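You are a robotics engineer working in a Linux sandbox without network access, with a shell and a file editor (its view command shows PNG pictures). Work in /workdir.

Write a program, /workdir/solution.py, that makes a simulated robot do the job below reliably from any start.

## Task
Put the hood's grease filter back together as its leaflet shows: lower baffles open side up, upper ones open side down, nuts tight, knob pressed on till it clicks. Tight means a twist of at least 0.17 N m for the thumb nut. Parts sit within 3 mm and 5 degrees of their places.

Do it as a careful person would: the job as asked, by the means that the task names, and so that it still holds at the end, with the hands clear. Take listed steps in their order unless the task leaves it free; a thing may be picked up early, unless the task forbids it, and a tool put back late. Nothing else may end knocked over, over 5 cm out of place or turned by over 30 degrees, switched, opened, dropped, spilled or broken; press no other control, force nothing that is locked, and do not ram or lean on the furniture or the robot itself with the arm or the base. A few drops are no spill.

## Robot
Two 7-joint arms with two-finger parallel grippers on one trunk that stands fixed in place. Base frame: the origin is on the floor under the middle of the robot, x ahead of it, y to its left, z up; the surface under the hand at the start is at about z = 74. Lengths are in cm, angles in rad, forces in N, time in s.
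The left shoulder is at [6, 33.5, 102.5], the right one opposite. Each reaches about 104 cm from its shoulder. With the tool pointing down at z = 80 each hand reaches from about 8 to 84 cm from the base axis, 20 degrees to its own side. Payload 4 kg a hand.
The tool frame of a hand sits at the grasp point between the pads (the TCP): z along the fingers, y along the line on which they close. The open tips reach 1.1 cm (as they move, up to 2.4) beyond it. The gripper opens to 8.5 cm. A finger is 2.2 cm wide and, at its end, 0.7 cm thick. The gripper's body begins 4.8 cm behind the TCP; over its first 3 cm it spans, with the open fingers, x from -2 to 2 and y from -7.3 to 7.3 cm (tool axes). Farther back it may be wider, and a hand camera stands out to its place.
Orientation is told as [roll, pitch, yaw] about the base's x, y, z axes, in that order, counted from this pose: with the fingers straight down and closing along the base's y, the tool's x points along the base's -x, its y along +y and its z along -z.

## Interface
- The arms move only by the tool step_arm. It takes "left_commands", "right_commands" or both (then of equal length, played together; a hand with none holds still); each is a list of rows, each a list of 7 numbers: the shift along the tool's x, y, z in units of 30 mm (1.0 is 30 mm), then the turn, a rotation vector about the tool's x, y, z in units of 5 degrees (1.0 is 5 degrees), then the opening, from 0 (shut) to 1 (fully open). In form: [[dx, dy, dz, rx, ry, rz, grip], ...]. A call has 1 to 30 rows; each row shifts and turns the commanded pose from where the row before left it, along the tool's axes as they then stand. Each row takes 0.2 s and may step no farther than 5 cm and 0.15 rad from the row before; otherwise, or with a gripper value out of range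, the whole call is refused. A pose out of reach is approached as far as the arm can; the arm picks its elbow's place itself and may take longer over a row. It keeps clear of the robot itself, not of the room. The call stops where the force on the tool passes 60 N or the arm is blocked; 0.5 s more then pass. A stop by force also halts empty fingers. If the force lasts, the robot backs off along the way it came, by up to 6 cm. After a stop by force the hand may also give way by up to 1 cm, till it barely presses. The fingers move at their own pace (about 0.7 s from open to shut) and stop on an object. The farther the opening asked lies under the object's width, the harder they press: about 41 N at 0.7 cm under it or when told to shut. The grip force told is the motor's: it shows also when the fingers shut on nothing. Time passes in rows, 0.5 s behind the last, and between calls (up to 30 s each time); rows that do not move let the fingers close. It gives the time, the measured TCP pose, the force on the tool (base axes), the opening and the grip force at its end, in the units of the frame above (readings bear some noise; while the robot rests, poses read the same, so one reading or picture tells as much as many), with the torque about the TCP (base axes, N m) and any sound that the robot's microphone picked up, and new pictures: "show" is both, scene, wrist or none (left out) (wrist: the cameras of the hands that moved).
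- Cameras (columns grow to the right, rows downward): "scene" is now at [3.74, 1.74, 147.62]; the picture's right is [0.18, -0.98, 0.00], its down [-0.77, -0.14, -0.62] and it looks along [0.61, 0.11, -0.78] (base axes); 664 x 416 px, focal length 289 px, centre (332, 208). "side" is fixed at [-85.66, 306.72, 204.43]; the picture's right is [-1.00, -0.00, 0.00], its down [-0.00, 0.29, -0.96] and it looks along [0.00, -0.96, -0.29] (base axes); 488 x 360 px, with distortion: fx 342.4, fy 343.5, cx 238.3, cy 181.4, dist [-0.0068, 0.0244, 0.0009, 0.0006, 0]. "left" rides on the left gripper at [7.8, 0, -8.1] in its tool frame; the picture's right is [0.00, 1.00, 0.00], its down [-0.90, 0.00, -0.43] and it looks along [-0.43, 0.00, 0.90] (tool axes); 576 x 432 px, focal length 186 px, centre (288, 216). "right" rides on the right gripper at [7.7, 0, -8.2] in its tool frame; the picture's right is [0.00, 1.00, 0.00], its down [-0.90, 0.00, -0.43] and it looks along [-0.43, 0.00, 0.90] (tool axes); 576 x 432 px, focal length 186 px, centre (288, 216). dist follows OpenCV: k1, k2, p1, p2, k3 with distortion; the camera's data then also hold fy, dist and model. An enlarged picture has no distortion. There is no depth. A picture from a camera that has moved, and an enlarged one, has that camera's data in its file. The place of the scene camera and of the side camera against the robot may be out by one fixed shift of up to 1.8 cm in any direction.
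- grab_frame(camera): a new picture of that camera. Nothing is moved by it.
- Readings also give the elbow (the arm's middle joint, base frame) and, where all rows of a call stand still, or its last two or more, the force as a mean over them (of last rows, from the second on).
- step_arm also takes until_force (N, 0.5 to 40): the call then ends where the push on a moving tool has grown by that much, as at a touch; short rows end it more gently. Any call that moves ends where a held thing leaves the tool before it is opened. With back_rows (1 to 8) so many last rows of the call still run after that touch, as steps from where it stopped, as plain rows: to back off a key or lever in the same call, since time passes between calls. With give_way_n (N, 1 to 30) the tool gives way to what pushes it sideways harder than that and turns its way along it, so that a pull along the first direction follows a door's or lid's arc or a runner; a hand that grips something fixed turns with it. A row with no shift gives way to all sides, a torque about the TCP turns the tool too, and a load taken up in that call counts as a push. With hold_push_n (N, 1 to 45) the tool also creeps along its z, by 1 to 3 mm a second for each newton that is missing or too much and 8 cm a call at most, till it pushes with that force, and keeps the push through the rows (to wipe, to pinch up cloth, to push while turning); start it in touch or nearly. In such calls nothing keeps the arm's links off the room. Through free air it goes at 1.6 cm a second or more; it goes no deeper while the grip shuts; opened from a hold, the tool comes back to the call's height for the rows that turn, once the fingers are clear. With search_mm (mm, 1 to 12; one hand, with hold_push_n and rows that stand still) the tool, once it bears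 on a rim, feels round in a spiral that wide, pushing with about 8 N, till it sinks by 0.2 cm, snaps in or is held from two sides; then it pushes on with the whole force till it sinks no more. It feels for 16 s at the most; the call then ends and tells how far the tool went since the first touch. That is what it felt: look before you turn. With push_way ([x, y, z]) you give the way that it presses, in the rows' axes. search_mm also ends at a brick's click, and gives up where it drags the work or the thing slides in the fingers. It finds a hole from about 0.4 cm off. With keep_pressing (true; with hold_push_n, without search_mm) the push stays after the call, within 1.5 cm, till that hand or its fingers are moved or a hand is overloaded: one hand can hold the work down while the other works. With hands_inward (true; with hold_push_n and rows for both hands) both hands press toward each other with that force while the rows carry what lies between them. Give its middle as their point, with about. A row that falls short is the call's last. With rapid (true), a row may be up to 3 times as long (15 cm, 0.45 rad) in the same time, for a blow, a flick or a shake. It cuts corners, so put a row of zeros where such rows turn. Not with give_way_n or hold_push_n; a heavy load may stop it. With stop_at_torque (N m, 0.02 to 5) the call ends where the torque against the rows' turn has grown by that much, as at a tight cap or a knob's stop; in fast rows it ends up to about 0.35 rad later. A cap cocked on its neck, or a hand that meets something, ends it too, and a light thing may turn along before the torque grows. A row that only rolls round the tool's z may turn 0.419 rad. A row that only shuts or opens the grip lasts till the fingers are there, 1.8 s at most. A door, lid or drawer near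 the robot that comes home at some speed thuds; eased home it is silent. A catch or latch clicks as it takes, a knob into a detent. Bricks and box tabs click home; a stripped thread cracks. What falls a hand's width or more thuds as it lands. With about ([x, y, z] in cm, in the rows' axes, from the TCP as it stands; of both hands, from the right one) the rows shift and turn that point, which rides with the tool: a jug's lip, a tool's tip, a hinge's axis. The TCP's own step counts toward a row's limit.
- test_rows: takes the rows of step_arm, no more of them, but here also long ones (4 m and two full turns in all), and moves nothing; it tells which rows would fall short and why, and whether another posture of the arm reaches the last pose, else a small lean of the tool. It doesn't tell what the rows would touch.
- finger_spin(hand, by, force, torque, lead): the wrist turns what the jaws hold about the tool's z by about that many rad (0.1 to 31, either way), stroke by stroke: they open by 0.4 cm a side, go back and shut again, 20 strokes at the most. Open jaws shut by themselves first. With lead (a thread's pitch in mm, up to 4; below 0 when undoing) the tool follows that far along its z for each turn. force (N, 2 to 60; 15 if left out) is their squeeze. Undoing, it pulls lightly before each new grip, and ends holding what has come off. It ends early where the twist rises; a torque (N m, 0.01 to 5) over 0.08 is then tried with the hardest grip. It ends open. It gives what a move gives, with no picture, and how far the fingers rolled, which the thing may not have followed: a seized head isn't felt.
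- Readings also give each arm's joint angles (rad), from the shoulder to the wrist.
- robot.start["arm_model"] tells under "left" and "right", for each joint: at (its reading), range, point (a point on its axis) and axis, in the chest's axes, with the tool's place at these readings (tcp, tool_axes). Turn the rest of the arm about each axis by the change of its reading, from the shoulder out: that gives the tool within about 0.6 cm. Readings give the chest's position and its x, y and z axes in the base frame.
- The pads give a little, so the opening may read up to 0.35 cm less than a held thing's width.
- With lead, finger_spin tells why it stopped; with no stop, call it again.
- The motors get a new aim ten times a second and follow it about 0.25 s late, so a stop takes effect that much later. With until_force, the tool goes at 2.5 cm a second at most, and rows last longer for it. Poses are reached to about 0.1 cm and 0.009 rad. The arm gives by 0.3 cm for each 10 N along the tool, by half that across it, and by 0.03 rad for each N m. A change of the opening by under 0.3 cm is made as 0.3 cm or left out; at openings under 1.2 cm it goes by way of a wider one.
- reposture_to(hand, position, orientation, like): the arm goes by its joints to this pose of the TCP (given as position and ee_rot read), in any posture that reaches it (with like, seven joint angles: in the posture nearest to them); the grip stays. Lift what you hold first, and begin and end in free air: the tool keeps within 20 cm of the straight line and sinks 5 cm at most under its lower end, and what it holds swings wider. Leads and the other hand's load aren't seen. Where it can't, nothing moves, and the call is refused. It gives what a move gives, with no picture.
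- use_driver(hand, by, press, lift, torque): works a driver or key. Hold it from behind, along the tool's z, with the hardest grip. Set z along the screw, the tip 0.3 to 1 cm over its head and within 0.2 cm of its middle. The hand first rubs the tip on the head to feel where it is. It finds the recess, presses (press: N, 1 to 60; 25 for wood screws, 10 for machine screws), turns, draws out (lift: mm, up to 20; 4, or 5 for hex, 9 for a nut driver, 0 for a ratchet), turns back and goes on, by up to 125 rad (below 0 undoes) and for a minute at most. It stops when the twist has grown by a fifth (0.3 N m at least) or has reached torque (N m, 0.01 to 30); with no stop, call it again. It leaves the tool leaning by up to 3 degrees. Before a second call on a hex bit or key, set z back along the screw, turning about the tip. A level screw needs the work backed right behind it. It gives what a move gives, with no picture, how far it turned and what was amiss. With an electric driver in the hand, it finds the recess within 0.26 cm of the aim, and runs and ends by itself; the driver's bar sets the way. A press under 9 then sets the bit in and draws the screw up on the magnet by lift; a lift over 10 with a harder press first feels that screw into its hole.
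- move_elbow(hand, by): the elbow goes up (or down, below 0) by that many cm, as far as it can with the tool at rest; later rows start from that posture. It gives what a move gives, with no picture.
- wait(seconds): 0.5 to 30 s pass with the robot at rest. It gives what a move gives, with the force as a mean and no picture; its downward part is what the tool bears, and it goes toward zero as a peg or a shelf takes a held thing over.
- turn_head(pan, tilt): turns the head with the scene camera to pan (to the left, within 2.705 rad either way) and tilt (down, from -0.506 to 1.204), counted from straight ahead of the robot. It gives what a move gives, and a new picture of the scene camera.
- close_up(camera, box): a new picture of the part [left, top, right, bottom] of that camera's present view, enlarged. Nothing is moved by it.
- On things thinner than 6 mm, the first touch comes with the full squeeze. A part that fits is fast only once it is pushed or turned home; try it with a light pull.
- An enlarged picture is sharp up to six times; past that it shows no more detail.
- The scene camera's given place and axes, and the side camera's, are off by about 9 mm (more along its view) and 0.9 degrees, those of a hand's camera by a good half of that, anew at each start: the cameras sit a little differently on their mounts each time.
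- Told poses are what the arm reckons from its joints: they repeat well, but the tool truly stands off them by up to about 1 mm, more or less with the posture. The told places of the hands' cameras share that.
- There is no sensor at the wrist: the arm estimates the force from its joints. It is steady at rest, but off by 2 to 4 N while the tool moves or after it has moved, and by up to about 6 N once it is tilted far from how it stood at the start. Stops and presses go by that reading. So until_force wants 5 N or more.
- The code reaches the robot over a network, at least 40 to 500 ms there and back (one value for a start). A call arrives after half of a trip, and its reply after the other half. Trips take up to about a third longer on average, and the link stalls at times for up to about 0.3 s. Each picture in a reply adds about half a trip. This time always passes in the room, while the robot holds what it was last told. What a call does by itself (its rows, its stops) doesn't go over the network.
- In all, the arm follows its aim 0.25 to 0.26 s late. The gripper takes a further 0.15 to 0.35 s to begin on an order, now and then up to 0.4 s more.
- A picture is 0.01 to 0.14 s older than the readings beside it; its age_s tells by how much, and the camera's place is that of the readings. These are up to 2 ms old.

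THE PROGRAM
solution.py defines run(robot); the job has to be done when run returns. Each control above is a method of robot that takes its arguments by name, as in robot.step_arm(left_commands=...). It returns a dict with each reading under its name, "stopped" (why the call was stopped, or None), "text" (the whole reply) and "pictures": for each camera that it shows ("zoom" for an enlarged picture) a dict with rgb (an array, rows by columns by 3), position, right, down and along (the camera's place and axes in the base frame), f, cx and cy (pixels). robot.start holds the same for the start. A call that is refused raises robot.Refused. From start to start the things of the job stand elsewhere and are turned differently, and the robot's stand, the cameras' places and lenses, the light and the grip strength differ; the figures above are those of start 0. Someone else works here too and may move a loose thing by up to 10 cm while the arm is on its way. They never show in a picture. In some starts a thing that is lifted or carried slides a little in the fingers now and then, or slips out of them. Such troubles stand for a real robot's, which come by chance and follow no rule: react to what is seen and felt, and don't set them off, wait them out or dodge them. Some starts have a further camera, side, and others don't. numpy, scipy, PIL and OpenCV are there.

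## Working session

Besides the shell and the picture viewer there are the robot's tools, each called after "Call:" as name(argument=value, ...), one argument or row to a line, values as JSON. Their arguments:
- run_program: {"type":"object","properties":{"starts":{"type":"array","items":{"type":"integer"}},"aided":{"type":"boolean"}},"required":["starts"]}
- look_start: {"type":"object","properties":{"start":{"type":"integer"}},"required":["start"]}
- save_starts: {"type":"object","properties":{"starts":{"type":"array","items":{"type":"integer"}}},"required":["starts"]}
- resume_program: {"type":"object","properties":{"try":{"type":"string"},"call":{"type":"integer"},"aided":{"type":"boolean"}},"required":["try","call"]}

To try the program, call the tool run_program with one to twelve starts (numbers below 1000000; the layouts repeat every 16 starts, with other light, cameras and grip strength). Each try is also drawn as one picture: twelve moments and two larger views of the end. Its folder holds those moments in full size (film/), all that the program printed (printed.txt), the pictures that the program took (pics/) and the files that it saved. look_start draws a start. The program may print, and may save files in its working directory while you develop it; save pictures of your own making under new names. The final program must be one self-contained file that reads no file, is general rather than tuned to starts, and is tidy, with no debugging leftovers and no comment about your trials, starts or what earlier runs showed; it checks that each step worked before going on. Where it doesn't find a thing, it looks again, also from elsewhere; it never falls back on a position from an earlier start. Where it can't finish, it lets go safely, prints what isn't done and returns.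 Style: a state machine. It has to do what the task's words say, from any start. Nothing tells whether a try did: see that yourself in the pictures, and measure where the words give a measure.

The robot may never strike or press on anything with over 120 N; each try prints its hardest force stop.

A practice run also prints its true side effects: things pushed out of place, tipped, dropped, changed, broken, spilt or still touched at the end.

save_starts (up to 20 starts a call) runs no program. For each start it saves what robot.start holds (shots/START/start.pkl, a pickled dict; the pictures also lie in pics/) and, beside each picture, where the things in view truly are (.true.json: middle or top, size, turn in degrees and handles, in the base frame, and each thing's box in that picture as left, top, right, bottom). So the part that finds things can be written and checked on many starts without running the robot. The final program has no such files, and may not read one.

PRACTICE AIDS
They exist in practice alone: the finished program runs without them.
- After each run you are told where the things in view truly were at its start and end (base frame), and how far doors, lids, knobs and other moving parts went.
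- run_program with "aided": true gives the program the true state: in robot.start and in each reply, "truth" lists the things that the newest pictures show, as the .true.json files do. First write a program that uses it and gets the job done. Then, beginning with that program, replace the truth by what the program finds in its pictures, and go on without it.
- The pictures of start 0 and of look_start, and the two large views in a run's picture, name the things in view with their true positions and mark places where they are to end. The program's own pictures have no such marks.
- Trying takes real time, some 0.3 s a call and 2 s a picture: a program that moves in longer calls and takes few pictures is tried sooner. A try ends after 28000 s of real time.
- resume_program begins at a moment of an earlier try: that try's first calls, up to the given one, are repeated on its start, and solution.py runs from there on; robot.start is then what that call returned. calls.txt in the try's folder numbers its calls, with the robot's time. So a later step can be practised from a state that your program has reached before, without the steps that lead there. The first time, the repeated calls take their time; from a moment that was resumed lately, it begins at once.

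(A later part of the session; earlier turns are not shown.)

```bash
cd /workdir; cat src/e_arm.py src/f_grips.py
```

```text
# ------------------------------------------------------------------ the arms

FULL_OPENING = 8.53
TIP = 2.4
TOUCH = 7
CARRY_Z = BOARD_Z + 5.3
DOWNWARD = np.diag([1.0, -1.0, -1.0])


def hand_pose(tips, heading, lean=0.0):
    """The TCP's pose with the fingertips here, the camera toward the heading and the fingers leaning that way."""
    return pose(tips, turn(heading * UP) @ turn([0, -lean, 0]) @ DOWNWARD) @ pose([0, 0, -TIP])


def tips_of(tool):
    return placed(tool, [0, 0, TIP])


def drawn_back(tool, length):
    return tool @ pose([0, 0, -length])


def swing_and_heading(tool):
    """The tool's lean from straight down as a rotation vector, and its heading once that lean is undone."""
    axis = np.array([tool[1, 2], -tool[0, 2], 0])
    swing = axis / max(norm(axis), 1e-9) * np.arccos(np.clip(-tool[2, 2], -1, 1))
    return swing, np.arctan2(tool[1, 0] + tool[0, 1], tool[0, 0] - tool[1, 1])


def upright(tool):
    return hand_pose(tips_of(tool), swing_and_heading(tool)[1])


class Arm:
    """One arm: it keeps track of the commanded pose and turns target poses into rows."""

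    NEAREST, REACH, WRIST_LENGTH, ELBOW_ROOM = 30.0, 72.5, 31.0, 38.0
    ROLL_RANGE, LEAN_RANGE = 2.55, 1.1

    def __init__(self, robot, name):
        self.robot, self.name = robot, name
        self.side = 1 if name == "left" else -1
        self.shoulder = np.array([6, 33.5 * self.side, 102.5])
        self.reply = robot.start
        self.aim, self.opening = self.tool, min(self.width, FULL_OPENING)
        self.mount_error, self.wood_tint = np.eye(4), None
        self.camera_mount = inv(self.tool) @ View(robot.start["pictures"][name]).told
        self.rest, self.rest_angles = hand_pose((46, 37 * self.side, 99), 0), None

    def reading(self, name):
        return self.reply[f"{self.name}_{name}"]

    @property
    def tool(self):
        axes = Rotation.from_euler("xyz", self.reading("ee_rot")).as_matrix() @ np.diag([-1, 1, -1])
        return pose(self.reading("position"), axes)

    @property
    def width(self):
        return self.reading("gripper_width")

    def bearing(self, tool):
        return np.arctan2(tool[1, 3] - self.shoulder[1], tool[0, 3] - self.shoulder[0])

    def roll(self, tool, near=0.0):
        """The heading against the arm's own direction, which is about what the last joint takes."""
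        return near + wrapped(swing_and_heading(tool)[1] - self.bearing(tool) - near)

    def stretch(self, tool):
        return norm(placed(tool, [0, 0, -self.WRIST_LENGTH]) - self.shoulder)

    def elbow_swing(self):
        """How far the elbow has swung outward from the upright plane through the shoulder and the wrist."""
        wrist = placed(self.tool, [0, 0, -self.WRIST_LENGTH])
        return self.side * unit(np.cross(UP, wrist - self.shoulder)) @ (self.reading("elbow") - self.shoulder)

    def strain(self, *tools):
        """How awkward the worst of these poses is; infinite if one is out of reach."""
        stretches, roll = [self.stretch(tool) for tool in tools], max(abs(self.roll(tool)) for tool in tools)
        lean = max(np.arccos(np.clip(-tool[2, 2], -1, 1)) for tool in tools)
        if (min(stretches) < self.NEAREST or max(stretches) > self.REACH
                or roll > self.ROLL_RANGE or lean > self.LEAN_RANGE):
            return np.inf
        crossing = max(0, *(-self.side * tool[1, 3] for tool in tools))
        return (max(stretches) / self.REACH) ** 12 + (roll / self.ROLL_RANGE) ** 4 + crossing / 15

    def within_reach(self, tool):
        """The pose, moved toward the shoulder or away from it as far as needed."""
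        way = placed(tool, [0, 0, -self.WRIST_LENGTH]) - self.shoulder
        least, most = np.sqrt(np.maximum(np.square([self.NEAREST, self.REACH - 1]) - way[2] ** 2, 0))
        out = norm(way[:2])
        return pose(unit(way * [1, 1, 0]) * (np.clip(out, max(least, way[2] + 5), most) - out)) @ tool

    def path(self, targets, stride):
        """Poses through the targets, with the tips on straight lines and the roll kept off its limit."""
        roll = self.roll(self.aim, near=-self.side * self.reading("joint angles")[6])
        stops = []
        for tool in (self.aim, *targets):
            straight_on = not stops or abs(self.roll(tool, near=roll) - roll) < 0.5
            roll = self.roll(tool, near=roll if straight_on else 0)
            stops.append(np.r_[tips_of(tool), swing_and_heading(tool)[0], self.bearing(tool) + roll])
        poses = []
        for start, end in zip(stops, stops[1:]):
            step = end - start
            count = int(max(norm(step[:3]) / stride, (norm(step[3:6]) + abs(step[6])) / 0.12)) + 1
            poses += [pose(at[:3], turn(at[3:6])) @ hand_pose((0, 0, 0), at[6])
                      for at in np.linspace(start, end, count + 1)[1:]]
        return poses

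    def run_rows(self, poses, **options):
        """Runs the rows through these poses and goes on from where the tool then is. Tells whether they ended
        at a touch that was asked for."""
        steps = [inv(a) @ b for a, b in zip([self.aim, *poses], poses)]
        rows = [[*map(float, step[:3, 3] / 3), *map(float, np.degrees(turn_vector(step)) / 5),
                 float(self.opening / FULL_OPENING)] for step in steps]
        self.reply = self.robot.step_arm(**{f"{self.name}_commands": rows}, **options)
        self.aim, stopped = self.tool, self.reply["stopped"]
        if stopped and "as much as was asked" not in stopped:
            raise Trouble(stopped)
        return bool(stopped)

    def play(self, poses, **options):
        """Like run_rows, but the last pose has to be reached, and stays the aim."""
        if self.run_rows(poses, **options):
            return True
        miss = norm(self.tool[:3, 3] - poses[-1][:3, 3])
        if miss > 1 or norm(turn_vector(self.tool @ inv(poses[-1]))) > 0.1:
            raise Trouble(f"the {self.name} arm fell short of its aim")
        if miss < 0.5:
            self.aim = poses[-1]
        return False

    def move(self, *targets, stride=3.5, rest=0, **options):
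        """Moves through the targets. Tells whether a touch that was asked for ended the move.

        Turning the hand swings the elbow out toward the walls, so it is done in stages with a check after each.
        """
        poses = self.path(targets, stride)
        poses += poses[-1:] * rest
        turning = [2 * norm(a[:3, 2] - b[:3, 2]) + norm(turn_vector(inv(a) @ b))
                   for a, b in zip([self.aim, *poses], poses)]
        effort = np.cumsum(np.maximum(np.divide(turning, 1.3), 1 / (28 if options else 20)))
        stages = np.ceil(effort / effort[-1] * np.ceil(effort[-1]))
        for stage in np.unique(stages):
            if self.play(list(np.array(poses)[stages == stage]), **options):
                return True
            swing = self.elbow_swing()
            too_far_out = swing > 2 and self.side * self.reading("elbow")[1] > self.ELBOW_ROOM
            if (too_far_out or abs(swing) > 12) and self.tool[2, 3] > BOARD_Z + 7:
                self.raise_elbow()
        return False

    def settle(self, target):
        """Moves to the target through free air, and corrects the aim if it has drifted."""
        self.move(target, stride=1.5, rest=1)
        shift, twist = tips_of(self.tool) - tips_of(target), turn_vector(self.tool @ inv(target))
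        if abs(shift).max() > 0.07 or abs(twist).max() > 0.007:
            self.aim = self.tool
            self.play([target] * 2)

    def set_opening(self, opening):
        self.opening = opening
        self.play([self.aim])

    def close_on(self, tool, width):
        """Brings the open fingers in along their own axis and shuts them on something of this width."""
        self.settle(drawn_back(tool, 1.8))
        if self.move(tool, stride=0.6, until_force=TOUCH + 2) and norm(self.tool[:3, 3] - tool[:3, 3]) > 0.25:
            raise Trouble("the fingers met something on their way in")
        self.set_opening(0)
        if not max(width - 0.45, width / 3) < self.width < width + 0.25:
            raise Trouble(f"the fingers hold {self.width} cm, not {width:.1f} cm")

    def press(self, force):
        """Pushes along the fingers with this force and draws back. Tells whether a click was heard."""
        self.run_rows([self.aim] * 20, hold_push_n=force)
        heard = "heard" in self.reply["text"]
        self.draw_back()
        return heard

    def draw_back(self):
        self.run_rows([drawn_back(self.aim, length) for length in (1.5, 3, 4.5, 4.5)])

    def raise_elbow(self):
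        self.reply = self.robot.move_elbow(hand=self.name, by=15)

    def park(self):
        """Lets go, and goes to the resting pose. Joints that have wound up go back to the first resting posture."""
        if norm(self.aim[:3, 3] - self.rest[:3, 3]) < 1:
            return
        if self.opening < self.width - 0.1:
            self.set_opening(max(self.width + 0.6, 1.25))
        self.draw_back()
        lifted = raised(self.aim, max(CARRY_Z + 3 - tips_of(self.aim)[2], 0))
        self.move(lifted, upright(lifted), self.rest)
        self.rest_angles = self.rest_angles or list(self.reading("joint angles"))
        if abs(np.subtract(self.reading("joint angles"), self.rest_angles)).max() > 1.8:
            self.reply = self.robot.reposture_to(hand=self.name, position=list(self.reading("position")),
                                                 orientation=list(self.reading("ee_rot")), like=self.rest_angles)
            self.aim = self.tool

    def spin(self, **options):
        """Turns what is between the jaws, stroke by stroke. Gives the reason why that stopped, if any."""
        self.reply = self.robot.finger_spin(hand=self.name, **options)
        self.aim, self.opening = self.tool, self.width
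        return self.reply["stopped"] or ""

    def look(self, points=None):
        """A picture from the hand's camera, enlarged to these points if there are any."""
        if points is None:
            picture = self.robot.grab_frame(camera=self.name)["pictures"][self.name]
        else:
            picture = self.robot.close_up(camera=self.name, box=self.box_round(points))["pictures"]["zoom"]
        return View(picture, self.mount_error, Thing(gripper_shape(round(self.width, 1)), self.tool), self.wood_tint)

    def box_round(self, points):
        whole = View(self.robot.start["pictures"][self.name])
        whole.camera = self.tool @ self.camera_mount @ self.mount_error
        pixels = np.clip(whole.project(points), 0, whole.size)
        low, high = pixels.min(axis=0), pixels.max(axis=0)
        size = whole.size * np.clip(1.1 * ((high - low) / whole.size).max(), 0.2, 1)
        corner = np.clip((low + high - size) / 2, 0, whole.size - size)
        return [int(round(value)) for value in (*corner, *(corner + size))]

    def look_at(self, thing, margin):
        corners = np.array(list(itertools.product(SIDES, SIDES, [0]))) * margin
        return self.look((thing.points()[::5, None] + corners).reshape(-1, 3))

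    def viewpoint(self, point, distance, heading=0.0, lean=0.3):
        """The pose from which the camera sees the point clear of the fingers."""
        tool = hand_pose((0, 0, 0), heading, lean)
        camera = tool @ self.camera_mount
        sight = camera[:3, :3] @ [0, -0.31, 0.95]
        return self.within_reach(pose(point - distance * sight - camera[:3, 3]) @ tool)


# ------------------------------------------------------------------ choosing a grip

APPROACH = 4.5
ROOMS = (1.3, 0), (0.7, 0.4)
DEPTHS = {NUT: (1.05, 0.8), KNOB: (1.25, 0.8), UPTURNED_NUT: (0.4,), UPTURNED_KNOB: (0.95,)}


@dataclass
class Grip:
    """A way to hold a part: the TCP's pose in the part's axes, the width between the pads, and the opening
    with which the fingers come down."""
    hold: np.ndarray
    width: float
    opening: float
    cost: float = 0.0

    @property
    def release(self):
        return max(self.width + 0.5, 1.25)


def bands(shape):
    """Where the pads can take a long part, how wide it is there, and the cost: across, or by one open flange."""
    return [(0, 2 * shape.half_width, 0)] + [(1.42 * s, 0.15, 1.5) for s in SIDES if shape is LOWER]


def long_grips(shape):
    leans = [(0.2, 0), (0.35, 0.2), (0.5, 0.6)]
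    shifts = [(0, 0), (2.5, 1), (-2.5, 1), (4.5, 2.5), (-4.5, 2.5)]
    heights = [(0.22, 0), (0.5, 0.5)] if shape is BAR else [(0.35, 0), (0.65, 0.5)]
    for (side, width, a), (lean, b), (shift, c), (height, d), (room, e) in itertools.product(
            bands(shape), leans, shifts, heights, ROOMS):
        hold = hand_pose((shift, side, height + 1.1 * np.sin(lean)), 0, lean)
        yield Grip(hold, width, max(width + room, 1.25), a + b + c + d + e)


def round_grips(shape):
    """From above, round the top step."""
    width = 2 * shape.rods[shape.rods[:, 4].argmax(), 2]
    for (rank, depth), (room, cost) in itertools.product(enumerate(DEPTHS[shape]), ROOMS):
        yield Grip(hand_pose((0, 0, shape.height - depth), 0), width, width + room, 0.8 * rank + cost)


def usual_grips(shape):
    return list(round_grips(shape) if shape.round else long_grips(shape))


def awkward_long_grips(shape):
    """Shallow, near an end or from a side: these only serve to move a part that is hemmed in or has tipped over."""
    faces = [(0, shape.height, *band) for band in bands(shape)]
    faces += [(s * np.pi / 2, 2 * shape.half_width, 0, shape.height, 0) for s in SIDES]
    for (roll, height, side, width, a), lean, shift, depth, (room, b) in itertools.product(
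            faces, (0.05, 0.3), (0, 2, -2, 4, -4, 6, -6, 7.5, -7.5), (0.8, 0.55, 0.3), ROOMS):
        sideways = pose(shape.height / 2 * UP, turn([roll, 0, 0]))
        hold = sideways @ hand_pose((shift, side, height / 2 - depth + 1.1 * np.sin(lean)), 0, lean)
        yield Grip(hold, width, max(width + room, 1.25), a + b + abs(shift) / 2 + 3 * (1 - depth))


def awkward_round_grips(shape, tilt):
    """Round the head, aslant or off its middle."""
    _, _, radius, low, high = shape.rods[shape.rods[:, 2].argmax()]
    leans = [lean for lean in 0.262 * np.arange(-2, 12) if abs(abs(lean) - tilt) < 1.1]
    for lean, shift, depth, (room, cost) in itertools.product(
            leans, (0, 0.45, -0.45, 0.85, -0.85), (0.6, 0.35, 0.15), ROOMS):
        hold = hand_pose((0, 0, (low + high) / 2), 0, lean) @ pose([shift, 0, depth])
        yield Grip(hold, 2 * radius, 2 * radius + room, cost + abs(lean) + 1.5 * abs(shift) + 4 * (0.6 - depth))


def awkward_grips(part):
    shape = part.shape
    return list(awkward_round_grips(shape, tilt_of(part.pose)) if shape.round else awkward_long_grips(shape))


def spins(part):
    """The poses that mean the same for a part that is alike when turned about its own axis."""
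    if part.shape.round and np.sin(tilt_of(part.pose)) < 0.25:
        return [part.pose @ level((0, 0, 0), yaw - yaw_of(part.pose)) for yaw in np.arange(16) * np.pi / 8]
    uphill = np.arctan2(part.pose[2, 1], part.pose[2, 0]) if part.shape.round else 0
    return [part.pose @ level((0, 0, 0), uphill + yaw) for yaw in (0, np.pi)]


def at_carry_height(tool, hold):
    """The tool's pose, raised till the held part passes over everything on the bench."""
    return raised(tool, max(CARRY_Z - (tool @ inv(hold))[2, 3], 2))


def hand_at(tool, opening):
    return Thing(gripper_shape(round(opening, 1), with_camera=True), tool)


def hand_clears(tool, opening, things):
    hand = hand_at(tool, opening)
    return all(hand.gap(thing) > 0.1 for thing in things if thing.distance([tool[:3, 3]])[0] < 24)


def choose_grip(arms, part, grips, targets, things, failures=0):
    """The arm, the grip, and the part's poses before and after, for the easiest way to bring the part to one
    of the targets (a cost and a pose each). None if there is no way. After failures the choice is varied."""
    things = [thing for thing in things if thing is not part]
    starts, ways, random = spins(part), [], np.random.default_rng(failures)
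    for grip in grips:
        for arm in arms:
            def strain(where):
                tool = where @ grip.hold
                return arm.strain(tool, drawn_back(tool, APPROACH), at_carry_height(tool, grip.hold))
            picks = [(strain(start) + failures * random.random(), start) for start in starts]
            puts = [(cost + strain(target), target) for cost, target in targets]
            ways += [(grip.cost + a + b, arm, grip, start, target) for a, start in picks for b, target in puts]
    known = {}

    def clear(where, grip, opening):
        key = id(where), id(grip), opening
        if key not in known:
            known[key] = hand_clears(where @ grip.hold, opening, things)
        return known[key]

    for cost, arm, grip, start, target in sorted(ways, key=lambda way: way[0]):
        if cost == np.inf:
            return None
        if clear(target, grip, grip.release) and clear(start, grip, grip.opening):
            return arm, grip, start, target
```

```bash
cd /workdir; sed -n 1,330p src/g_job.py
```

```text
# ------------------------------------------------------------------ the job

NUT_TORQUE = 0.24
KNOB_FORCES = (36, 45, 45)
SURE, FAIR = 0.72, 0.55
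MEETING = np.array([47, 14, TABLE_Z + 15])
MOST_TROUBLES, MOST_ROUNDS = 30, 120


class Job:
    """The state machine. Each state is a method that returns the next state, or raises Trouble."""

    def __init__(self, robot):
        self.arms = [Arm(robot, name) for name in ("left", "right")]
        self.frame = self.home = self.bench = self.knob_side = None
        self.seats, self.loose, self.missing, self.tried, self.hunted = [], [], [], [], []
        self.surveys = self.rounds = self.troubles = 0
        # The part in work, its seat (None while it is only moved aside), its poses before and after,
        # the planned grip, and the TCP's pose in the part's axes while the part is held.
        self.part = self.seat = self.origin = self.target = self.grip = self.hold = None

    # -------------------------------------------------------------- what is where

    def seated(self, seat):
        return Thing(seat.shape, self.frame.pose @ seat.place)

    def knob_pin(self, side):
        return Thing(KNOB_PIN, self.frame.pose @ level((0, STUD_Y * side, RIM_Z)))

    def assembly(self, but=None):
        parts = (self.seated(seat) for seat in self.seats if seat.filled and seat is not but)
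        return [self.frame, self.knob_pin(self.knob_side), *parts]

    def screens(self, thing):
        """What may hide some of the thing from a camera."""
        things = [*self.assembly(), *(part for part in self.loose if not part.shape.round)]
        near = (other for other in things if other.distance([thing.position])[0] < thing.shape.radius + 4)
        return [self.bench.board, *(other for other in near if other is not thing)]

    def obstacles(self):
        return [self.bench.surroundings, self.bench.board, *self.assembly(), *self.loose]

    def surplus(self, *shapes):
        """How many more such parts are known to lie about than there are empty seats for them."""
        return (sum(part.shape in shapes for part in self.loose)
                - sum(seat.shape in shapes and not seat.filled for seat in self.seats))

    def lacking(self, shape):
        return self.surplus(*kinds_of(shape)) < 0

    def serves(self, part):
        """Whether the part is one for the seat in work, if need be once it is turned over."""
        shape = self.seat.shape
        return part.shape is shape or (part.shape in kinds_of(shape) and self.surplus(part.shape) > 0)

    def work_place(self):
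        """Where the frame lies during the work: near enough for the far studs, and still on the board."""
        room = self.bench.half_size[0] + placed(inv(self.bench.pose), self.home[:3, 3])[0] - WALL_X
        for draw in np.arange(0, room + 0.4, 0.2):
            place = self.home @ pose([-draw, 0, 0])
            far_studs = [(arm, placed(place, [STUD_X, STUD_Y * arm.side, CARRY_Z - BOARD_Z])) for arm in self.arms]
            if max(arm.stretch(hand_pose(stud, 0)) for arm, stud in far_studs) < Arm.REACH - 4:
                break
        return place

    def lane(self):
        """The room that the frame takes, on its way to its work place too."""
        ends = [placed(inv(self.home) @ place, FRAME.points) for place in (self.frame.pose, self.work_place())]
        low, high = np.min(ends, axis=(0, 1)), np.max(ends, axis=(0, 1))
        return Thing(Shape([(low[0], high[0], low[1], high[1], -2, 12)]), self.home)

    def in_the_way(self, part, lane):
        """Whether the part lies in the frame's lane, or on top of something."""
        return lane.distance(part.points()).min() < 1.2 or part.middle[2] > BOARD_Z + part.shape.height / 2 + 0.4

    def inward(self):
        """The way from the seat to the frame's middle, in the frame's axes."""
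        return np.arctan2(-self.seat.place[1, 3], -self.seat.place[0, 3])

    def height_over_target(self):
        return (self.arm.tool @ inv(self.hold))[2, 3] - self.target[2, 3]

    def lies_in(self, part, seat):
        """Whether a baffle or a bar lies in this seat, or a nut or the knob sits on the tip of its stud or lower."""
        heights = np.arange(0, seat.entry, 0.1) if part.shape.round else [0]
        return part.shape is seat.shape and min(part.stray(raised(self.seated(seat).pose, z)) for z in heights) < 0.45

    def tries(self, part):
        return sum(norm(part.position - spot) < 2 for spot in self.tried)

    def hunts(self, part):
        return sum(norm(part.middle - spot) < 1 for spot in self.hunted)

    def fill(self, seat):
        self.loose.remove(self.part)
        self.part, seat.filled, seat.done = None, True, not seat.shape.round

    # -------------------------------------------------------------- moves that several states use

    def use(self, arm):
        if arm is not self.arm:
            self.arm.park()
        self.arm = arm

    @property
    def other_arm(self):
        return next(arm for arm in self.arms if arm is not self.arm)

    def travel(self, target, opening):
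        """Takes the empty hand to the target over everything on the bench."""
        arm = self.arm
        over = [raised(tool, max(CARRY_Z + 1.5 - tips_of(tool)[2], 0)) for tool in (arm.aim, target)]
        if over[0][2, 3] > arm.aim[2, 3] + 2:
            arm.move(over[0])
        arm.opening = opening
        arm.move(*over, target, rest=2)

    def carry(self, target):
        """Lifts the held part and takes it over the target."""
        self.arm.move(at_carry_height(self.arm.aim, self.hold), stride=1.2)
        self.arm.move(at_carry_height(target @ self.hold, self.hold), stride=2.5, rest=2)

    def lower_onto(self, target):
        """Lowers the held part till it is at the target or touches something."""
        self.arm.move(raised(target, -0.25) @ self.hold, stride=0.25, until_force=TOUCH)

    def let_go(self):
        self.part.pose, self.hold = self.arm.tool @ inv(self.hold), None
        self.arm.set_opening(self.grip.release)

    # -------------------------------------------------------------- looks that several states use

    def find_frame(self):
        """Looks for the frame over a wide area, from several places if need be."""
        arm, shape = self.arm, frame_with([seat for seat in self.seats if seat.filled])
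        expected = self.frame.pose if self.frame else level((68, 0, BOARD_Z))
        guesses = [(Thing(shape, expected), (0.6, 0.6, 0, 0, 0, 0.04))]
        guesses += [(Thing(shape, expected @ pose([x, y, 0])), (3, 3, 0, 0, 0, 0.08))
                    for y in (0, 9, -9, 18, -18) for x in (3, -3, 9, -9)]
        for side in (0, 10, -10):
            self.travel(arm.viewpoint(expected[:3, 3] + [0, side, 0], 36, lean=0.25), FULL_OPENING)
            seen, share = best_fit(guesses, [arm.look()], [], enough=0.62)
            if share > 0.45:
                self.frame = Thing(FRAME, seen.pose)
                return
        raise Trouble("the frame was not found")

    def see_frame(self, around=None, spread=0.3):
        """Takes the frame's pose from a new picture, of its whole or of the part around a point."""
        points = self.frame.points()
        view = self.arm.look(points if around is None else points[norm(points - around, axis=1) < 14])
        expected = Thing(FRAME, level((*self.frame.position[:2], BOARD_Z), yaw_of(self.frame.pose)))
        seen, share = fit(expected, [view], (spread, spread, 0.05, 0.002, 0.002, spread / 20), self.screens(self.frame))
        if share < 0.5:
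            raise Trouble("the frame is not where it was")
        self.frame.pose = seen.pose

    def see_knob_pin(self, side):
        """The share of the edges of the knob's pin that show on this side of the frame."""
        pin = self.knob_pin(side)
        self.travel(self.arm.viewpoint(pin.position, 18, lean=0.55), FULL_OPENING)
        return fit(pin, [self.arm.look_at(pin, 1.5)], (0.06, 0.06, 0.02, 0, 0, 0), [self.frame])[1]

    def see_held_part(self):
        """Takes the part's pose in the hand from a new picture, as it may slide. Tells whether it was seen."""
        arm, shape = self.arm, self.part.shape
        expected = Thing(shape, arm.tool @ inv(self.hold))
        spreads = ([(0.12, 0.05, 0.15, 0.005, 0.02, 0), (0.4, 0.05, 0.4, 0.005, 0.15, 0)] if shape.round else
                   [(0.2, 0.06, 0.12, 0.005, 0.012, 0.006), (0.8, 0.1, 0.4, 0.01, 0.1, 0.01)])
        seen, share = best_fit([(expected, spread) for spread in spreads], [arm.look_at(expected, 0.5)], [], SURE)
        if share > FAIR:
            self.part.pose, self.hold = seen.pose, inv(seen.pose) @ arm.tool
        return share > FAIR

    def aim_at_seat(self):
        """Looks at the held part and at the frame, and renews the target from that."""
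        if not self.see_held_part():
            raise Trouble(f"the {NAMES[self.part.shape]} is not as it was taken")
        in_frame = inv(self.frame.pose) @ self.target
        self.see_frame(around=self.part.position)
        self.target = self.frame.pose @ in_frame

    def look_down_on(self, part, margin):
        """Two pictures of the part from above, from either side."""
        heading = 0 if part.shape.round else wrapped(yaw_of(part.pose), np.pi)
        self.use(max(self.arms, key=lambda arm: arm.side * part.position[1] + 15 * (arm is self.arm)))
        above = self.arm.viewpoint(part.position, 19 if part.shape.round else 23, heading, 0.15)
        views = []
        for side in SIDES:
            self.travel(self.arm.within_reach(above @ pose([0, side * (5 + self.surveys % 3), 0])), 5)
            views.append(self.arm.look_at(part, margin))
        return views

    def see_over_seat(self):
        """The nut or the knob that was left on its seat, and its height over that seat."""
        seat = self.seat
        place = self.seated(seat).pose
        tools = [hand_pose(place[:3, 3] + (seat.shape.height + 1.6) * UP, self.inward() + aside)
                 for aside in (0, 0.5, -0.5, 1, -1)]
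        arm, tool = min(itertools.product(self.arms, tools),
                        key=lambda way: way[0].strain(way[1]) + (way[0] is not self.arm))
        self.use(arm)
        self.travel(tool, 2 * seat.shape.half_width + 1.3)
        self.see_frame(around=place[:3, 3], spread=0.6)
        expected = Thing(seat.shape, raised(self.seated(seat).pose, 0.2))
        seen, share = fit(expected, [arm.look_at(expected, 0.8)], (0.1, 0.1, 0.3, 0.03, 0.03, 0), self.assembly(seat))
        print("over seat", (inv(self.seated(seat).pose) @ seen.pose)[:3, 3].round(2), round(tilt_of(seen.pose), 3))
        if share < FAIR or not self.lies_in(seen, seat):
            self.missing.append(expected)
            seat.filled = False
            raise Trouble(f"the {NAMES[seat.shape]} has left its seat")
        return seen, seen.position[2] - self.seated(seat).position[2]

    # -------------------------------------------------------------- states: getting to know the bench

    def prepare(self):
        """Finds the frame, and learns from it how each hand's camera sits and how it renders colours."""
        for arm in self.arms:
            arm.raise_elbow()
        self.other_arm.park()
        self.find_frame()
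        for arm in self.arms:
            self.use(arm)
            views = []
            for heading, lean in ((0, 0.4), (1.3 * arm.side, 0.1), (-1.3 * arm.side, 0.3), (0, 0)):
                self.travel(arm.viewpoint(self.frame.position, 25 + self.troubles, heading, lean), FULL_OPENING)
                views.append(arm.look(self.frame.points()))
            mount_error, frame_pose, consistent = calibrate(self.frame, views, [])
            if not consistent:
                raise Trouble(f"the {arm.name} camera's views of the frame disagree")
            arm.mount_error, self.frame.pose = mount_error, frame_pose
            for view in views:
                view.camera = view.told @ mount_error
            arm.wood_tint = wood_tint(self.frame, views[0])
        self.knob_side = max(SIDES, key=self.see_knob_pin)
        self.home = level((*self.frame.position[:2], BOARD_Z), yaw_of(self.frame.pose))
        self.seats = leaflet_seats(self.knob_side)
        return self.survey

    def survey(self):
        """Maps the bench and the loose parts, each time from somewhat other places."""
        if self.surveys:
            self.find_frame()
        shift = 3 * np.array([np.sin(2 * self.surveys), np.sin(3 * self.surveys), 0])
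        self.surveys += 1
        views = []
        for arm in sorted(self.arms, key=lambda arm: arm is not self.arm):
            self.use(arm)
            for x, y, lean in ((-6, 28, 0.25), (-27, 22, 0.05)):
                station = self.home[:3, 3] + [x, y * arm.side, 26] + shift
                self.travel(arm.within_reach(hand_pose(station, 0, lean)), FULL_OPENING)
                views.append(arm.look())
        if not self.bench:
            plan = Plan(views)
            self.bench = Bench(plan.patch("wood", 0.75), plan.patch("table", 4))
        before, self.loose = self.loose, loose_parts(views, self.bench, self.assembly())
        # The survey doesn't show what has fallen on the frame or on other parts.
        self.missing += [part for part in before if not any(
            new.shape in kinds_of(part.shape) and norm(part.middle - new.middle) < 1.5 for new in self.loose)]
        print("loose", [(NAMES[part.shape][:7], part.position.round(1).tolist()) for part in self.loose])
        return self.survey if self.surveys < 3 and not self.tried and any(map(self.lacking, NAMES)) else self.choose

    def choose(self):
        """Decides what comes next."""
        self.rounds += 1
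        seat, self.seat, lane = next((seat for seat in self.seats if not seat.done), None), None, self.lane()
        if not seat:
            return self.return_frame
        if self.rounds > MOST_ROUNDS:
            return self.finish
        self.missing = [part for part in self.missing if self.lacking(part.shape) and self.hunts(part) < 6]
        if self.missing:
            self.part = min(self.missing, key=self.hunts)
            return self.hunt
        parts = [part for part in self.loose if self.in_the_way(part, lane) and self.tries(part) < 5]
        if not parts:
            if not any(seat.filled for seat in self.seats) and self.frame.stray(self.work_place()) > 1.5:
                return self.draw_frame
            self.seat = seat
            if seat.filled:
                return self.check_nut if seat.shape is NUT else self.press_knob
            parts = list(filter(self.serves, self.loose))
        if not parts:
            self.part = self.seated(seat)
            return self.hunt
        place = self.seated(seat).position if self.seat else self.frame.position
        self.part = min(parts, key=lambda part: (self.tries(part) + (part.shape is not seat.shape),
                                                 part.shape.round, norm(part.position - place)))
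        return self.examine

    def examine(self):
        """Settles what the chosen part is and how it lies."""
        part = self.part
        seen, share = identify(part, self.look_down_on(part, 2.2), self.bench, self.screens(part))
        if share < SURE:
            self.loose.remove(part)
            self.missing.append(part)
            return self.hunt
        part.shape, part.pose = seen.shape, seen.pose
        return self.judge

    def hunt(self):
        """Looks for a part that has fallen or been moved: about its last place, on the frame, then farther off."""
        shape, last, count = self.part.shape, self.part.middle, self.hunts(self.part)
        self.hunted.append(last)
        places = [last, self.frame.position, *(last + 12 * turn(k * np.pi / 2 * UP)[:, 0] for k in (2, 1, -1, 0))]
        part = Thing(shape, level((*places[count % len(places)][:2], BOARD_Z), yaw_of(self.part.pose) + count // 2))
        views = self.look_down_on(part, 13 if shape.round else 8)
        frame, share = fit(self.frame, views, (0.2, 0.2, 0.05, 0.002, 0.002, 0.01), self.screens(self.frame))
        if share > 0.5:
            self.frame.pose = frame.pose
        known = [*self.assembly(), *self.loose]
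        if shape.round:
            part.pose = Hunt(views, known).spot(part)
            views = self.look_down_on(part, 2.2)
        self.part = Hunt(views, known).find(part)
        self.loose.append(self.part)
        return self.judge

    def judge(self):
        """Decides what becomes of the part that was examined. It is turned over only after a second look."""
        part = self.part
        self.tried.append(part.position)
        for seat in self.seats:
            if not seat.filled and self.lies_in(part, seat):
                self.fill(seat)
                return self.choose
        if self.in_the_way(part, self.lane()):
            self.seat = None
```

```bash
cd /workdir; sed -n 331,640p src/g_job.py; cat dev/hooks.py dev/flip.py dev/inject.py dev/build.py
```

```text
        elif not (self.seat and self.serves(part) and (part.shape is self.seat.shape or self.tries(part) > 1)):
            return self.choose
        return self.pick_up

    # -------------------------------------------------------------- states: moving the frame

    def slide_frame(self, place, handle, width):
        """Takes the frame by the handle (a point in its axes) and slides it along the board to the place."""
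        holds = [hand_pose(handle + 1.1 * np.sin(lean) * UP, side * np.pi / 2, lean)
                 for side in SIDES for lean in (0.2, 0.35)]
        arm, hold = min(itertools.product(self.arms, holds),
                        key=lambda way: way[0].strain(self.frame.pose @ way[1], place @ way[1]))
        self.use(arm)
        self.travel(drawn_back(self.frame.pose @ hold, APPROACH + 2), width + 1.4)
        self.see_frame(spread=0.6)
        arm.close_on(self.frame.pose @ hold, width)
        goal = place @ hold
        arm.move(raised(goal, arm.aim[2, 3] - goal[2, 3]), stride=0.5, until_force=30)
        self.frame.pose = arm.tool @ inv(hold)
        arm.set_opening(width + 1.4)
        arm.move(drawn_back(arm.aim, APPROACH + 2), rest=2)
        self.see_frame(spread=0.8)
        if self.frame.stray(place) > 1.5:
            raise Trouble("the frame did not slide to its place")

    def draw_frame(self):
        self.slide_frame(self.work_place(), np.array([-WALL_X, 0, 0.9]), 0.35)
        return self.choose

    def return_frame(self):
        self.slide_frame(self.home, np.array([-STUD_X, 0, RIM_Z + 0.25]), 2 * BAR.half_width)
        return self.finish

    # -------------------------------------------------------------- states: moving a part

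    def seat_targets(self):
        """The part's poses in its seat. Over a stud or a pin the camera looks from the frame's middle."""
        place = self.seated(self.seat).pose
        if not self.seat.shape.round:
            return [(0, place @ level((0, 0, 0), yaw)) for yaw in (0, np.pi)]
        return [(abs(aside), place @ level((0, 0, 0), self.inward() + aside)) for aside in (0, 0.5, -0.5, 1, -1)]

    def aside_targets(self):
        """The part's poses on free ground near by, where both arms reach a small part. A part that has tipped
        over is turned as near to upright as the hand can bring it."""
        part, shape = self.part, self.part.shape
        obstacles = [thing for thing in (self.lane(), *self.loose) if thing is not part]
        worst = max if shape.round else min
        spots = sorted(self.bench.free_spots(part, obstacles, room=3),
                       key=lambda spot: worst(arm.stretch(hand_pose(spot[:3, 3], 0)) for arm in self.arms) > 66)
        yaws, hinge, tilts = ((np.arange(8) * np.pi / 4, 1, (0.35, np.pi / 2)) if shape.round else
                              ((0, np.pi), 0, (0.8,)))
        tips = [0] + [side * tilt for tilt in tilts for side in SIDES if tilt < tilt_of(part.pose) - 0.3]
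        places = [(0.2 * k, spot @ level((0, 0, 0), yaw)) for k, spot in enumerate(spots[:12:4]) for yaw in yaws]
        return [(cost + 8 * abs(tip), tipped_over(shape, place, tip * place[:3, hinge]))
                for cost, place in places for tip in tips]

    def plan_move(self):
        """The way to bring the part to its seat or to the other hand or, if it can't go there, to free ground."""
        part, failures = self.part, max(self.tries(self.part) - 2, 0)

        def way(grips, targets):
            return choose_grip(self.arms, part, grips, targets, self.obstacles(), failures)

        plain = usual_grips(part.shape) if tilt_of(part.pose) < (0.25 if part.shape.round else 0.7) else []
        if self.seat:
            onward = way(plain, self.seat_targets() if part.shape is self.seat.shape else [(0, level(MEETING))])
            if onward:
                return onward
        self.seat, targets = None, self.aside_targets()
        return way(plain, targets) or way(awkward_grips(part), targets)

    def pick_up(self):
        """Takes the part and carries it over its target."""
        part, way = self.part, self.plan_move()
        if not way:
            return self.rake
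        arm, self.grip, part.pose, self.target = way
        print("grip", NAMES[part.shape], arm.name, round(self.grip.cost, 2), round(self.grip.width, 2),
              round(tilt_of(part.pose), 2), self.target[:3, 3].round(1), round(tilt_of(self.target), 2))
        self.use(arm)
        self.travel(drawn_back(part.pose @ self.grip.hold, APPROACH), self.grip.opening)
        tipping = 0.04 if tilt_of(part.pose) > 0.05 else 0.003
        spread = (0.3, 0.3, 0.08 + 4 * tipping, tipping, tipping, 0 if part.shape.round else 0.015)
        seen, share = fit(part, [arm.look_at(part, 0.8)], spread, self.screens(part))
        if share < FAIR:
            raise Trouble(f"the {NAMES[part.shape]} has moved")
        self.origin = part.pose = seen.pose
        arm.close_on(part.pose @ self.grip.hold, self.grip.width)
        self.hold = self.grip.hold
        self.carry(self.target)
        if not self.seat:
            return self.set_down
        if part.shape is not self.seat.shape:
            return self.turn_over
        return self.set_on_stud if part.shape is NUT else self.insert

    def turn_over(self):
        """The hands meet nose to nose, and the other hand takes the part by what was its underside."""
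        giver, taker, part, shape = self.arm, self.other_arm, self.part, self.seat.shape
        if not self.see_held_part():
            raise Trouble(f"the {NAMES[part.shape]} is not as it was taken")
        given, taken = (pose(MEETING, turn([-arm.side * np.pi / 2, 0, 0])) @ pose(-shape.height / 2 * UP)
                        for arm in (giver, taker))
        giver.settle(given @ self.hold)
        fingers = hand_at(giver.tool, giver.width)
        grip = min(usual_grips(shape),
                   key=lambda grip: grip.cost - 10 * min(hand_at(taken @ grip.hold, grip.width).gap(fingers), 0.7))
        tool, taker.opening = taken @ grip.hold, grip.opening
        taker.move(upright(drawn_back(tool, 10)), drawn_back(tool, 10), drawn_back(tool, APPROACH))
        taker.close_on(tool, grip.width)
        self.arm, self.seat, self.origin, self.grip, self.hold, part.shape = taker, None, None, grip, grip.hold, shape
        giver.park()
        part.pose = level(MEETING)
        taker.move(part.pose @ self.hold)
        way = choose_grip([taker], part, [grip], self.aside_targets(), self.obstacles())
        if not way:
            raise Trouble(f"there is no room to put the {NAMES[shape]} down")
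        self.target = way[-1]
        self.carry(self.target)
        return self.set_down

    def rake(self):
        """Draws a part that can't be gripped where it lies toward open ground, under the shut fingertips."""
        part = self.part
        others = [thing for thing in self.obstacles() if thing is not part]

        def freedom(way):
            gaps = [thing.distance(part.points() + share * way + 0.3 * UP) for thing in others for share in (0.5, 1)]
            return sum(np.minimum(gap, 3).mean() - 5 * (gap.min() < 0) for gap in gaps)

        way = max((3 * turn((yaw_of(part.pose) + k * np.pi / 4) * UP)[:, 0] for k in range(8)), key=freedom)
        top = np.r_[part.middle[:2], part.points()[:, 2].max()]
        tools = [hand_pose(top, yaw_of(part.pose) + half_turn) for half_turn in (0, np.pi)]
        arm, tool = min(itertools.product(self.arms, tools), key=lambda way: way[0].strain(way[1]))
        self.use(arm)
        self.travel(raised(tool, 1.5), 0)
        arm.move(raised(tool, -1.5), stride=0.25, until_force=TOUCH - 1)
        arm.run_rows(arm.path([pose(way) @ arm.aim], 0.3), hold_push_n=4)
        part.pose = pose(way / 2) @ part.pose
        raise Trouble(f"the {NAMES[part.shape]} could not be gripped where it lay")

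    def set_down(self):
        """Puts the held part on free ground."""
        seen = self.see_held_part()
        self.lower_onto(self.target)
        if seen and self.height_over_target() > 0.5:
            raise Trouble(f"something lies where the {NAMES[self.part.shape]} was to be put")
        self.let_go()
        self.arm.move(drawn_back(self.arm.aim, 3), stride=1.5)
        return self.choose

    def insert(self):
        """Lowers the held part over its pins till it lies in its seat."""
        arm, seat = self.arm, self.seat
        self.aim_at_seat()
        for _ in range(4):
            arm.settle(raised(self.target, seat.entry + 0.35) @ self.hold)
            self.aim_at_seat()
            arm.settle(raised(self.target, seat.entry + 0.15) @ self.hold)
            self.lower_onto(self.target)
            print("height", round(self.height_over_target(), 2))
            if self.height_over_target() < (0.6 if seat.shape is KNOB else 0.3):
                self.let_go()
                return self.check_seat
        raise Trouble(f"the {NAMES[seat.shape]} does not go into its seat")

    def check_seat(self):
        """Sees from above whether the part that was let go lies in its seat."""
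        arm, seat, part = self.arm, self.seat, self.part
        arm.move(raised(arm.aim, 4), stride=1.5, rest=2)
        if part.shape is not KNOB:
            self.see_frame()
            expected = self.seated(seat)
            seen, share = fit(expected, [arm.look_at(part, 1)], (0.2, 0.2, 0.25, 0.02, 0.03, 0.02), self.assembly())
            print("stray", round(seen.stray(expected.pose), 2), share)
            if share < FAIR or not self.lies_in(seen, seat):
                raise Trouble(f"the {NAMES[part.shape]} does not lie in its seat")
        self.fill(seat)
        return self.choose

    # -------------------------------------------------------------- states: making things fast

    def set_on_stud(self):
        """Sets the held nut on its stud, with the wrist wound back for the first turn."""
        arm = self.arm
        self.aim_at_seat()
        self.target = self.target @ level((0, 0, 0), 2.3 - arm.roll(arm.aim))
        arm.move(at_carry_height(self.target @ self.hold, self.hold))
        arm.settle(raised(self.target, self.seat.entry + 0.2) @ self.hold)
        arm.move(self.target @ self.hold, stride=0.15, until_force=TOUCH - 1)
        print("height", round(self.height_over_target(), 2))
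        self.fill(self.seat)
        return self.start_thread

    def start_thread(self):
        """Gives the nut between the fingers most of a turn under a light push."""
        arm, hold, self.hold = self.arm, self.hold, None
        for _ in range(2):
            nut = arm.aim @ inv(hold)
            turns = [nut @ level((0, 0, 0), -angle) @ hold for angle in 0.14 * np.arange(1, 18)]
            arm.run_rows(turns, hold_push_n=5)
        return self.tighten

    def tighten(self):
        """Spins the nut between the fingers down till it takes the torque."""
        for _ in range(4):
            stopped = self.arm.spin(by=31, force=15, torque=NUT_TORQUE, lead=1)
            self.seat.forced = "rose to the torque" in stopped
            if stopped:
                break
        self.arm.set_opening(2 * NUT.half_width + 1.3)
        return self.check_nut

    def check_nut(self):
        """A nut is tight if it took the torque and lies on the bar. If not, the fingers go round it again."""
        seat = self.seat
        nut, height = self.see_over_seat()
        if seat.forced and height < 0.3:
            seat.done = True
            return self.choose
        seat.efforts += 1
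        if seat.efforts > 4:
            return self.finish
        arm, grip = self.arm, next(round_grips(NUT))
        heading = swing_and_heading(arm.aim)[1] + 2.3 - arm.roll(arm.aim)
        arm.close_on(level(nut.position, heading) @ grip.hold, grip.width)
        if seat.forced:
            arm.spin(by=-4, force=15, lead=-1)
            arm.set_opening(grip.opening)
            seat.forced = False
            return self.check_nut
        if height < 0.4:
            return self.tighten
        self.hold = grip.hold
        return self.start_thread

    def press_knob(self):
        """Presses on the knob's head with shut fingers till it clicks."""
        seat = self.seat
        knob, height = self.see_over_seat()
        if seat.forced and height < 0.3:
            seat.done = True
            return self.choose
        if seat.efforts == len(KNOB_FORCES):
            return self.finish
        arm = self.arm
        arm.opening = 0
        arm.settle(hand_pose(placed(knob.pose, [0, 0, KNOB.height + 0.9]), swing_and_heading(arm.aim)[1]))
        seat.efforts += 1
        seat.forced = arm.press(KNOB_FORCES[seat.efforts - 1])
        return self.press_knob

    # -------------------------------------------------------------- states: trouble and the end

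    def recover(self):
        """Gets the hands clear. A part that is still held goes back to where it was taken from or, failing that,
        straight down."""
        arm = self.arm
        self.other_arm.park()
        arm.run_rows([arm.aim] * 2)
        if self.hold is not None and arm.width > self.grip.width / 3:
            origin, self.origin = self.origin, None
            if origin is None:
                arm.move(upright(arm.aim))
                origin = raised(arm.aim @ inv(self.hold), TABLE_Z + 0.5 - tips_of(arm.aim)[2])
            else:
                self.carry(origin)
            self.lower_onto(origin)
            self.let_go()
        elif self.hold is not None:
            self.part.pose, self.hold = arm.tool @ inv(self.hold), None
        arm.park()
        if self.troubles > MOST_TROUBLES:
            return self.finish
        return self.survey if self.seats else self.prepare

    def finish(self):
        self.arm.park()

    def report(self):
        undone = [NAMES[seat.shape] for seat in self.seats if not seat.done] if self.seats else ["the whole filter"]
        if self.seats and self.frame.stray(self.home) > 3:
            undone.append("pushing the frame back")
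        print("Not done: " + ", ".join(undone) if undone else "Done: the filter is together.")


def run(robot):
    job = Job(robot)
    state = job.prepare
    while state:
        try:
            print("state", state.__name__)
            state = state()
        except (Trouble, robot.Refused) as trouble:
            print(f"Trouble: {trouble}")
            job.troubles += 1
            state = job.recover if job.troubles < MOST_TROUBLES + 5 else None
    job.report()


# ---- development hooks
import pickle as _pickle, time as _time, traceback as _tb
_OUT = open('trace.txt', 'w'); _print = print
def print(*a, **k):
    _print(*a, file=_OUT, flush=True)
    if a and str(a[0]).startswith(('CRASH', 'real', 'Done', 'Not done')): _print(*[str(x)[:160] if not str(a[0]).startswith('CRASH') else x for x in a])
_LOG = dict(views=[], fits=[], notes=[])
def _name(shape):
    return next((k for k, v in globals().items() if v is shape), '?')
def _six(T): return np.round(np.r_[T[:3, 3], turn_vector(T)], 3).tolist()
_look = Arm.look
def _look2(self, *a, **k):
    v = _look(self, *a, **k); v.id = len(_LOG['views'])
    _LOG['views'].append(dict(png=cv2.imencode('.png', v.rgb)[1], told=v.told, fix=self.mount_error.copy(), f=v.focal, c=v.centre + .5, tool=self.tool,
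        width=self.width, hand=self.name, clock=self.reply['clock'], call=_REC.n, truth=_REC.truth, tint=self.wood_tint))
    v.e = _LOG['views'][-1]
    return v
Arm.look = _look2
_fit = fit; _QUIET = []
def fit(thing, views, spread, others, *a, **k):
    view = views[0]
    others = [o for o in others if o is not thing]
    r, q = _fit(thing, views, spread, others, *a, **k)
    _LOG['fits'].append(dict(view=getattr(view, 'id', None), views=[v.id for v in views], camera=view.camera.copy(), shape=_name(thing.shape), prior=thing.pose.copy(), spread=list(spread), others=[(_name(o.shape), o.pose.copy()) for o in others], result=r.pose.copy(), q=q))
    if not _QUIET: print(f"    fit#{len(_LOG['fits'])-1} v{getattr(view,'id',None)} {_name(thing.shape)} q={q:.2f} at {_six(r.pose)} d={_six(inv(thing.pose) @ r.pose)}")
    return r, q
class _Rec:
    def __init__(s, r): s.r = r; s.start = r.start; s.Refused = r.Refused; s.n = 0; s.truth = None
    def __getattr__(s, name):
        def call(**k):
            rep = (globals().get('_inject') or (lambda r, name, k: getattr(r, name)(**k)))(s.r, name, k); s.n += 1
            if 'truth' in rep: s.truth = rep['truth']
            if rep.get('clock', 0) > globals().get('_LIMIT', 2400): raise _Abort()
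            if name in ('grab_frame', 'close_up'): return rep
            if name == 'test_rows': print(f'  [{s.n}] test', rep['text'][:300].replace('\n', ' | ')); return rep
            h = k.get('hand') or ('left' if 'left_commands' in k else 'right')
            opts = {a: b for a, b in k.items() if not a.endswith('commands') and a != 'hand'}
            extra = [l for l in rep['text'].split('\n') if not l.startswith(('left_', 'right_', 'chest', 'head', 'clock', 'left joints', 'right joints'))]
            print(f"  [{s.n}] t={rep['clock']} {h[0]} {name[:6]} n={len(k.get(h + '_commands', []))} {opts or ''} p={rep[h + '_position']} r={rep[h + '_ee_rot']} F={rep[h + '_contact_force']} w={rep[h + '_gripper_width']} g={rep[h + '_grip_force']} ey={rep[h + '_elbow'][1]} J={np.round(rep[h + '_joint angles'], 1).tolist()}", ' | '.join(extra))
            return rep
        return call
_init = Job.__init__
def _init2(self, robot):
    global _JOB
    _JOB = self; _init(self, robot)
Job.__init__ = _init2
def _pack(t): return (_name(t.shape), t.pose.copy(), None if _name(t.shape) != '?' else (t.shape.boxes.copy(), t.shape.rods.copy()))
def _near(views, shape, middle):
    truth = [e for e in (views[-1].e['truth'] or []) if e['name'] in NAMES[shape]]
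    return min(truth, key=lambda e: norm(e['centre'] - middle), default=None)
_find = Hunt.find
def _find2(self, part):
    _QUIET.append(1); t = _time.process_time(); seen = part; note = dict(part=_pack(part), views=[v.id for v in self.views], ground=[_pack(part)] * 2 + [_pack(g) for g in self.known], q=0)
    _LOG['notes'].append(note)
    try:
        seen = _find(self, part); return seen
    finally:
        _QUIET.pop(); near = _near(self.views, part.shape, seen.middle); note.update(seen=_pack(seen), truth=near)
        print(f"fallen#{len(_LOG['notes'])-1} v{self.views[0].id} {_name(part.shape)} from {part.middle.round(1)} -> {_name(seen.shape) if seen is not part else None} g={self.gain(seen):.0f} mid {seen.middle.round(1)} tilt {np.degrees(tilt_of(seen.pose)):.0f} | truth", near and (near['centre'], near['tilt']), f'cpu {_time.process_time() - t:.0f}')
Hunt.find = _find2
class _Abort(BaseException): pass
_run = run
def run(robot):
    global _REC
    _REC = _Rec(robot); t = _time.time()
    try: _run(_REC)
    except Exception: print('CRASH', _tb.format_exc())
    except _Abort: print('Not done: aborted by the clock')
    finally:
        _pickle.dump(_LOG, open('log.pkl', 'wb')); print('real time', round(_time.time() - t), 'troubles', _JOB.troubles, 'cpu', round(_time.process_time()))
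# practice: turns parts over and back
_SCRIPT = [LOWER if np.random.default_rng().random() < 0.5 else UPPER, None, NUT, None, KNOB, None]
_LIMIT = 900
def _choose(self):
    if not _SCRIPT: return self.finish
    want = _SCRIPT.pop(0)
    last = self.part
    if want is None: self.part = min((p for p in self.loose if p.shape in kinds_of(last.shape)), key=lambda p: norm(p.position - last.position))
    else: self.part = min((p for p in self.loose if p.shape is want), key=lambda p: abs(p.position[1]))
    return self.examine
def _judge(self):
    part = self.part; self.tried.append(part.position)
    print('is', NAMES[part.shape])
    self.seat = Seat(next(s for s in kinds_of(part.shape) if s is not part.shape), np.eye(4), 0)
    return self.pick_up
_choose.__name__ = 'choose'; _judge.__name__ = 'judge'; Job.choose = _choose; Job.judge = _judge
import os as _os; print('cwd', _os.getcwd())
# practice: drops parts on purpose near the frame, and skips the spinning
_RND = np.random.default_rng(); _ARMED = dict(part=None, rows=None)
def _inject(r, name, k):
    job = globals().get('_JOB')
    if name != 'step_arm' or job is None or job.hold is None or not job.seat or job.arm.opening > 0:
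        if job is not None and job.hold is None: _ARMED['part'] = None
        return getattr(r, name)(**k)
    if _ARMED['part'] is None:
        _ARMED['part'] = job.part
        far = max(norm(job.part.position[:2] - job.target[:2, 3]), 1)
        inside = 16 if not job.part.shape.round else 14
        first = 5 + max(far - inside - norm(job.target[:2, 3] - job.frame.position[:2]), 0) / 2.5
        last = 5 + far / 2.5 + (10 if not job.part.shape.round else 18)
        _ARMED['rows'] = int(_RND.uniform(first, last)) if _RND.random() < _P_DROP[job.part.shape.round] else None
    key = job.arm.name + '_commands'; rows = k[key]
    if _ARMED['rows'] is None: return r.step_arm(**k)
    if _ARMED['rows'] >= len(rows):
        _ARMED['rows'] -= len(rows); return r.step_arm(**k)
    j = max(_ARMED['rows'] - 1, 0); _ARMED['rows'] = None
    g = (max(job.arm.width + 0.6, 1.3)) / FULL_OPENING
    tail = (rows[j:j + 3] + [[0.] * 7] * 3)[:3]
    r.step_arm(**{key: (rows[:j] + [[*row[:6], g] for row in tail])[-30:]})
    rep = r.step_arm(**{key: [[0, 0, -0.01, 0, 0, 0, 0]]}) if tips_of(job.arm.aim)[2] > 0 else None
    rep['stopped'] = 'INJECTED: the held thing left the tool'
    return rep
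_P_DROP = {False: 0.4, True: 0.55}
def _tighten(self):
    self.arm.set_opening(2 * NUT.half_width + 1.3); self.seat.done = True
    return self.choose
_tighten.__name__ = 'tighten'; Job.tighten = _tighten
import sys,glob
parts=sorted(glob.glob('/workdir/src/*.py'))
a=sys.argv[1:]
if a and a[0]=='clean': text=''.join(open(f).read() for f in parts)
else:
    text=''.join(open(f).read() for f in parts)+''.join('\n\n'+open(f).read() for f in a)+open('/workdir/dev/hooks.py').read()
compile(text,'solution.py','exec'); open('/workdir/solution.py','w').write(text); print(len(text.split('\n')),'lines')
```

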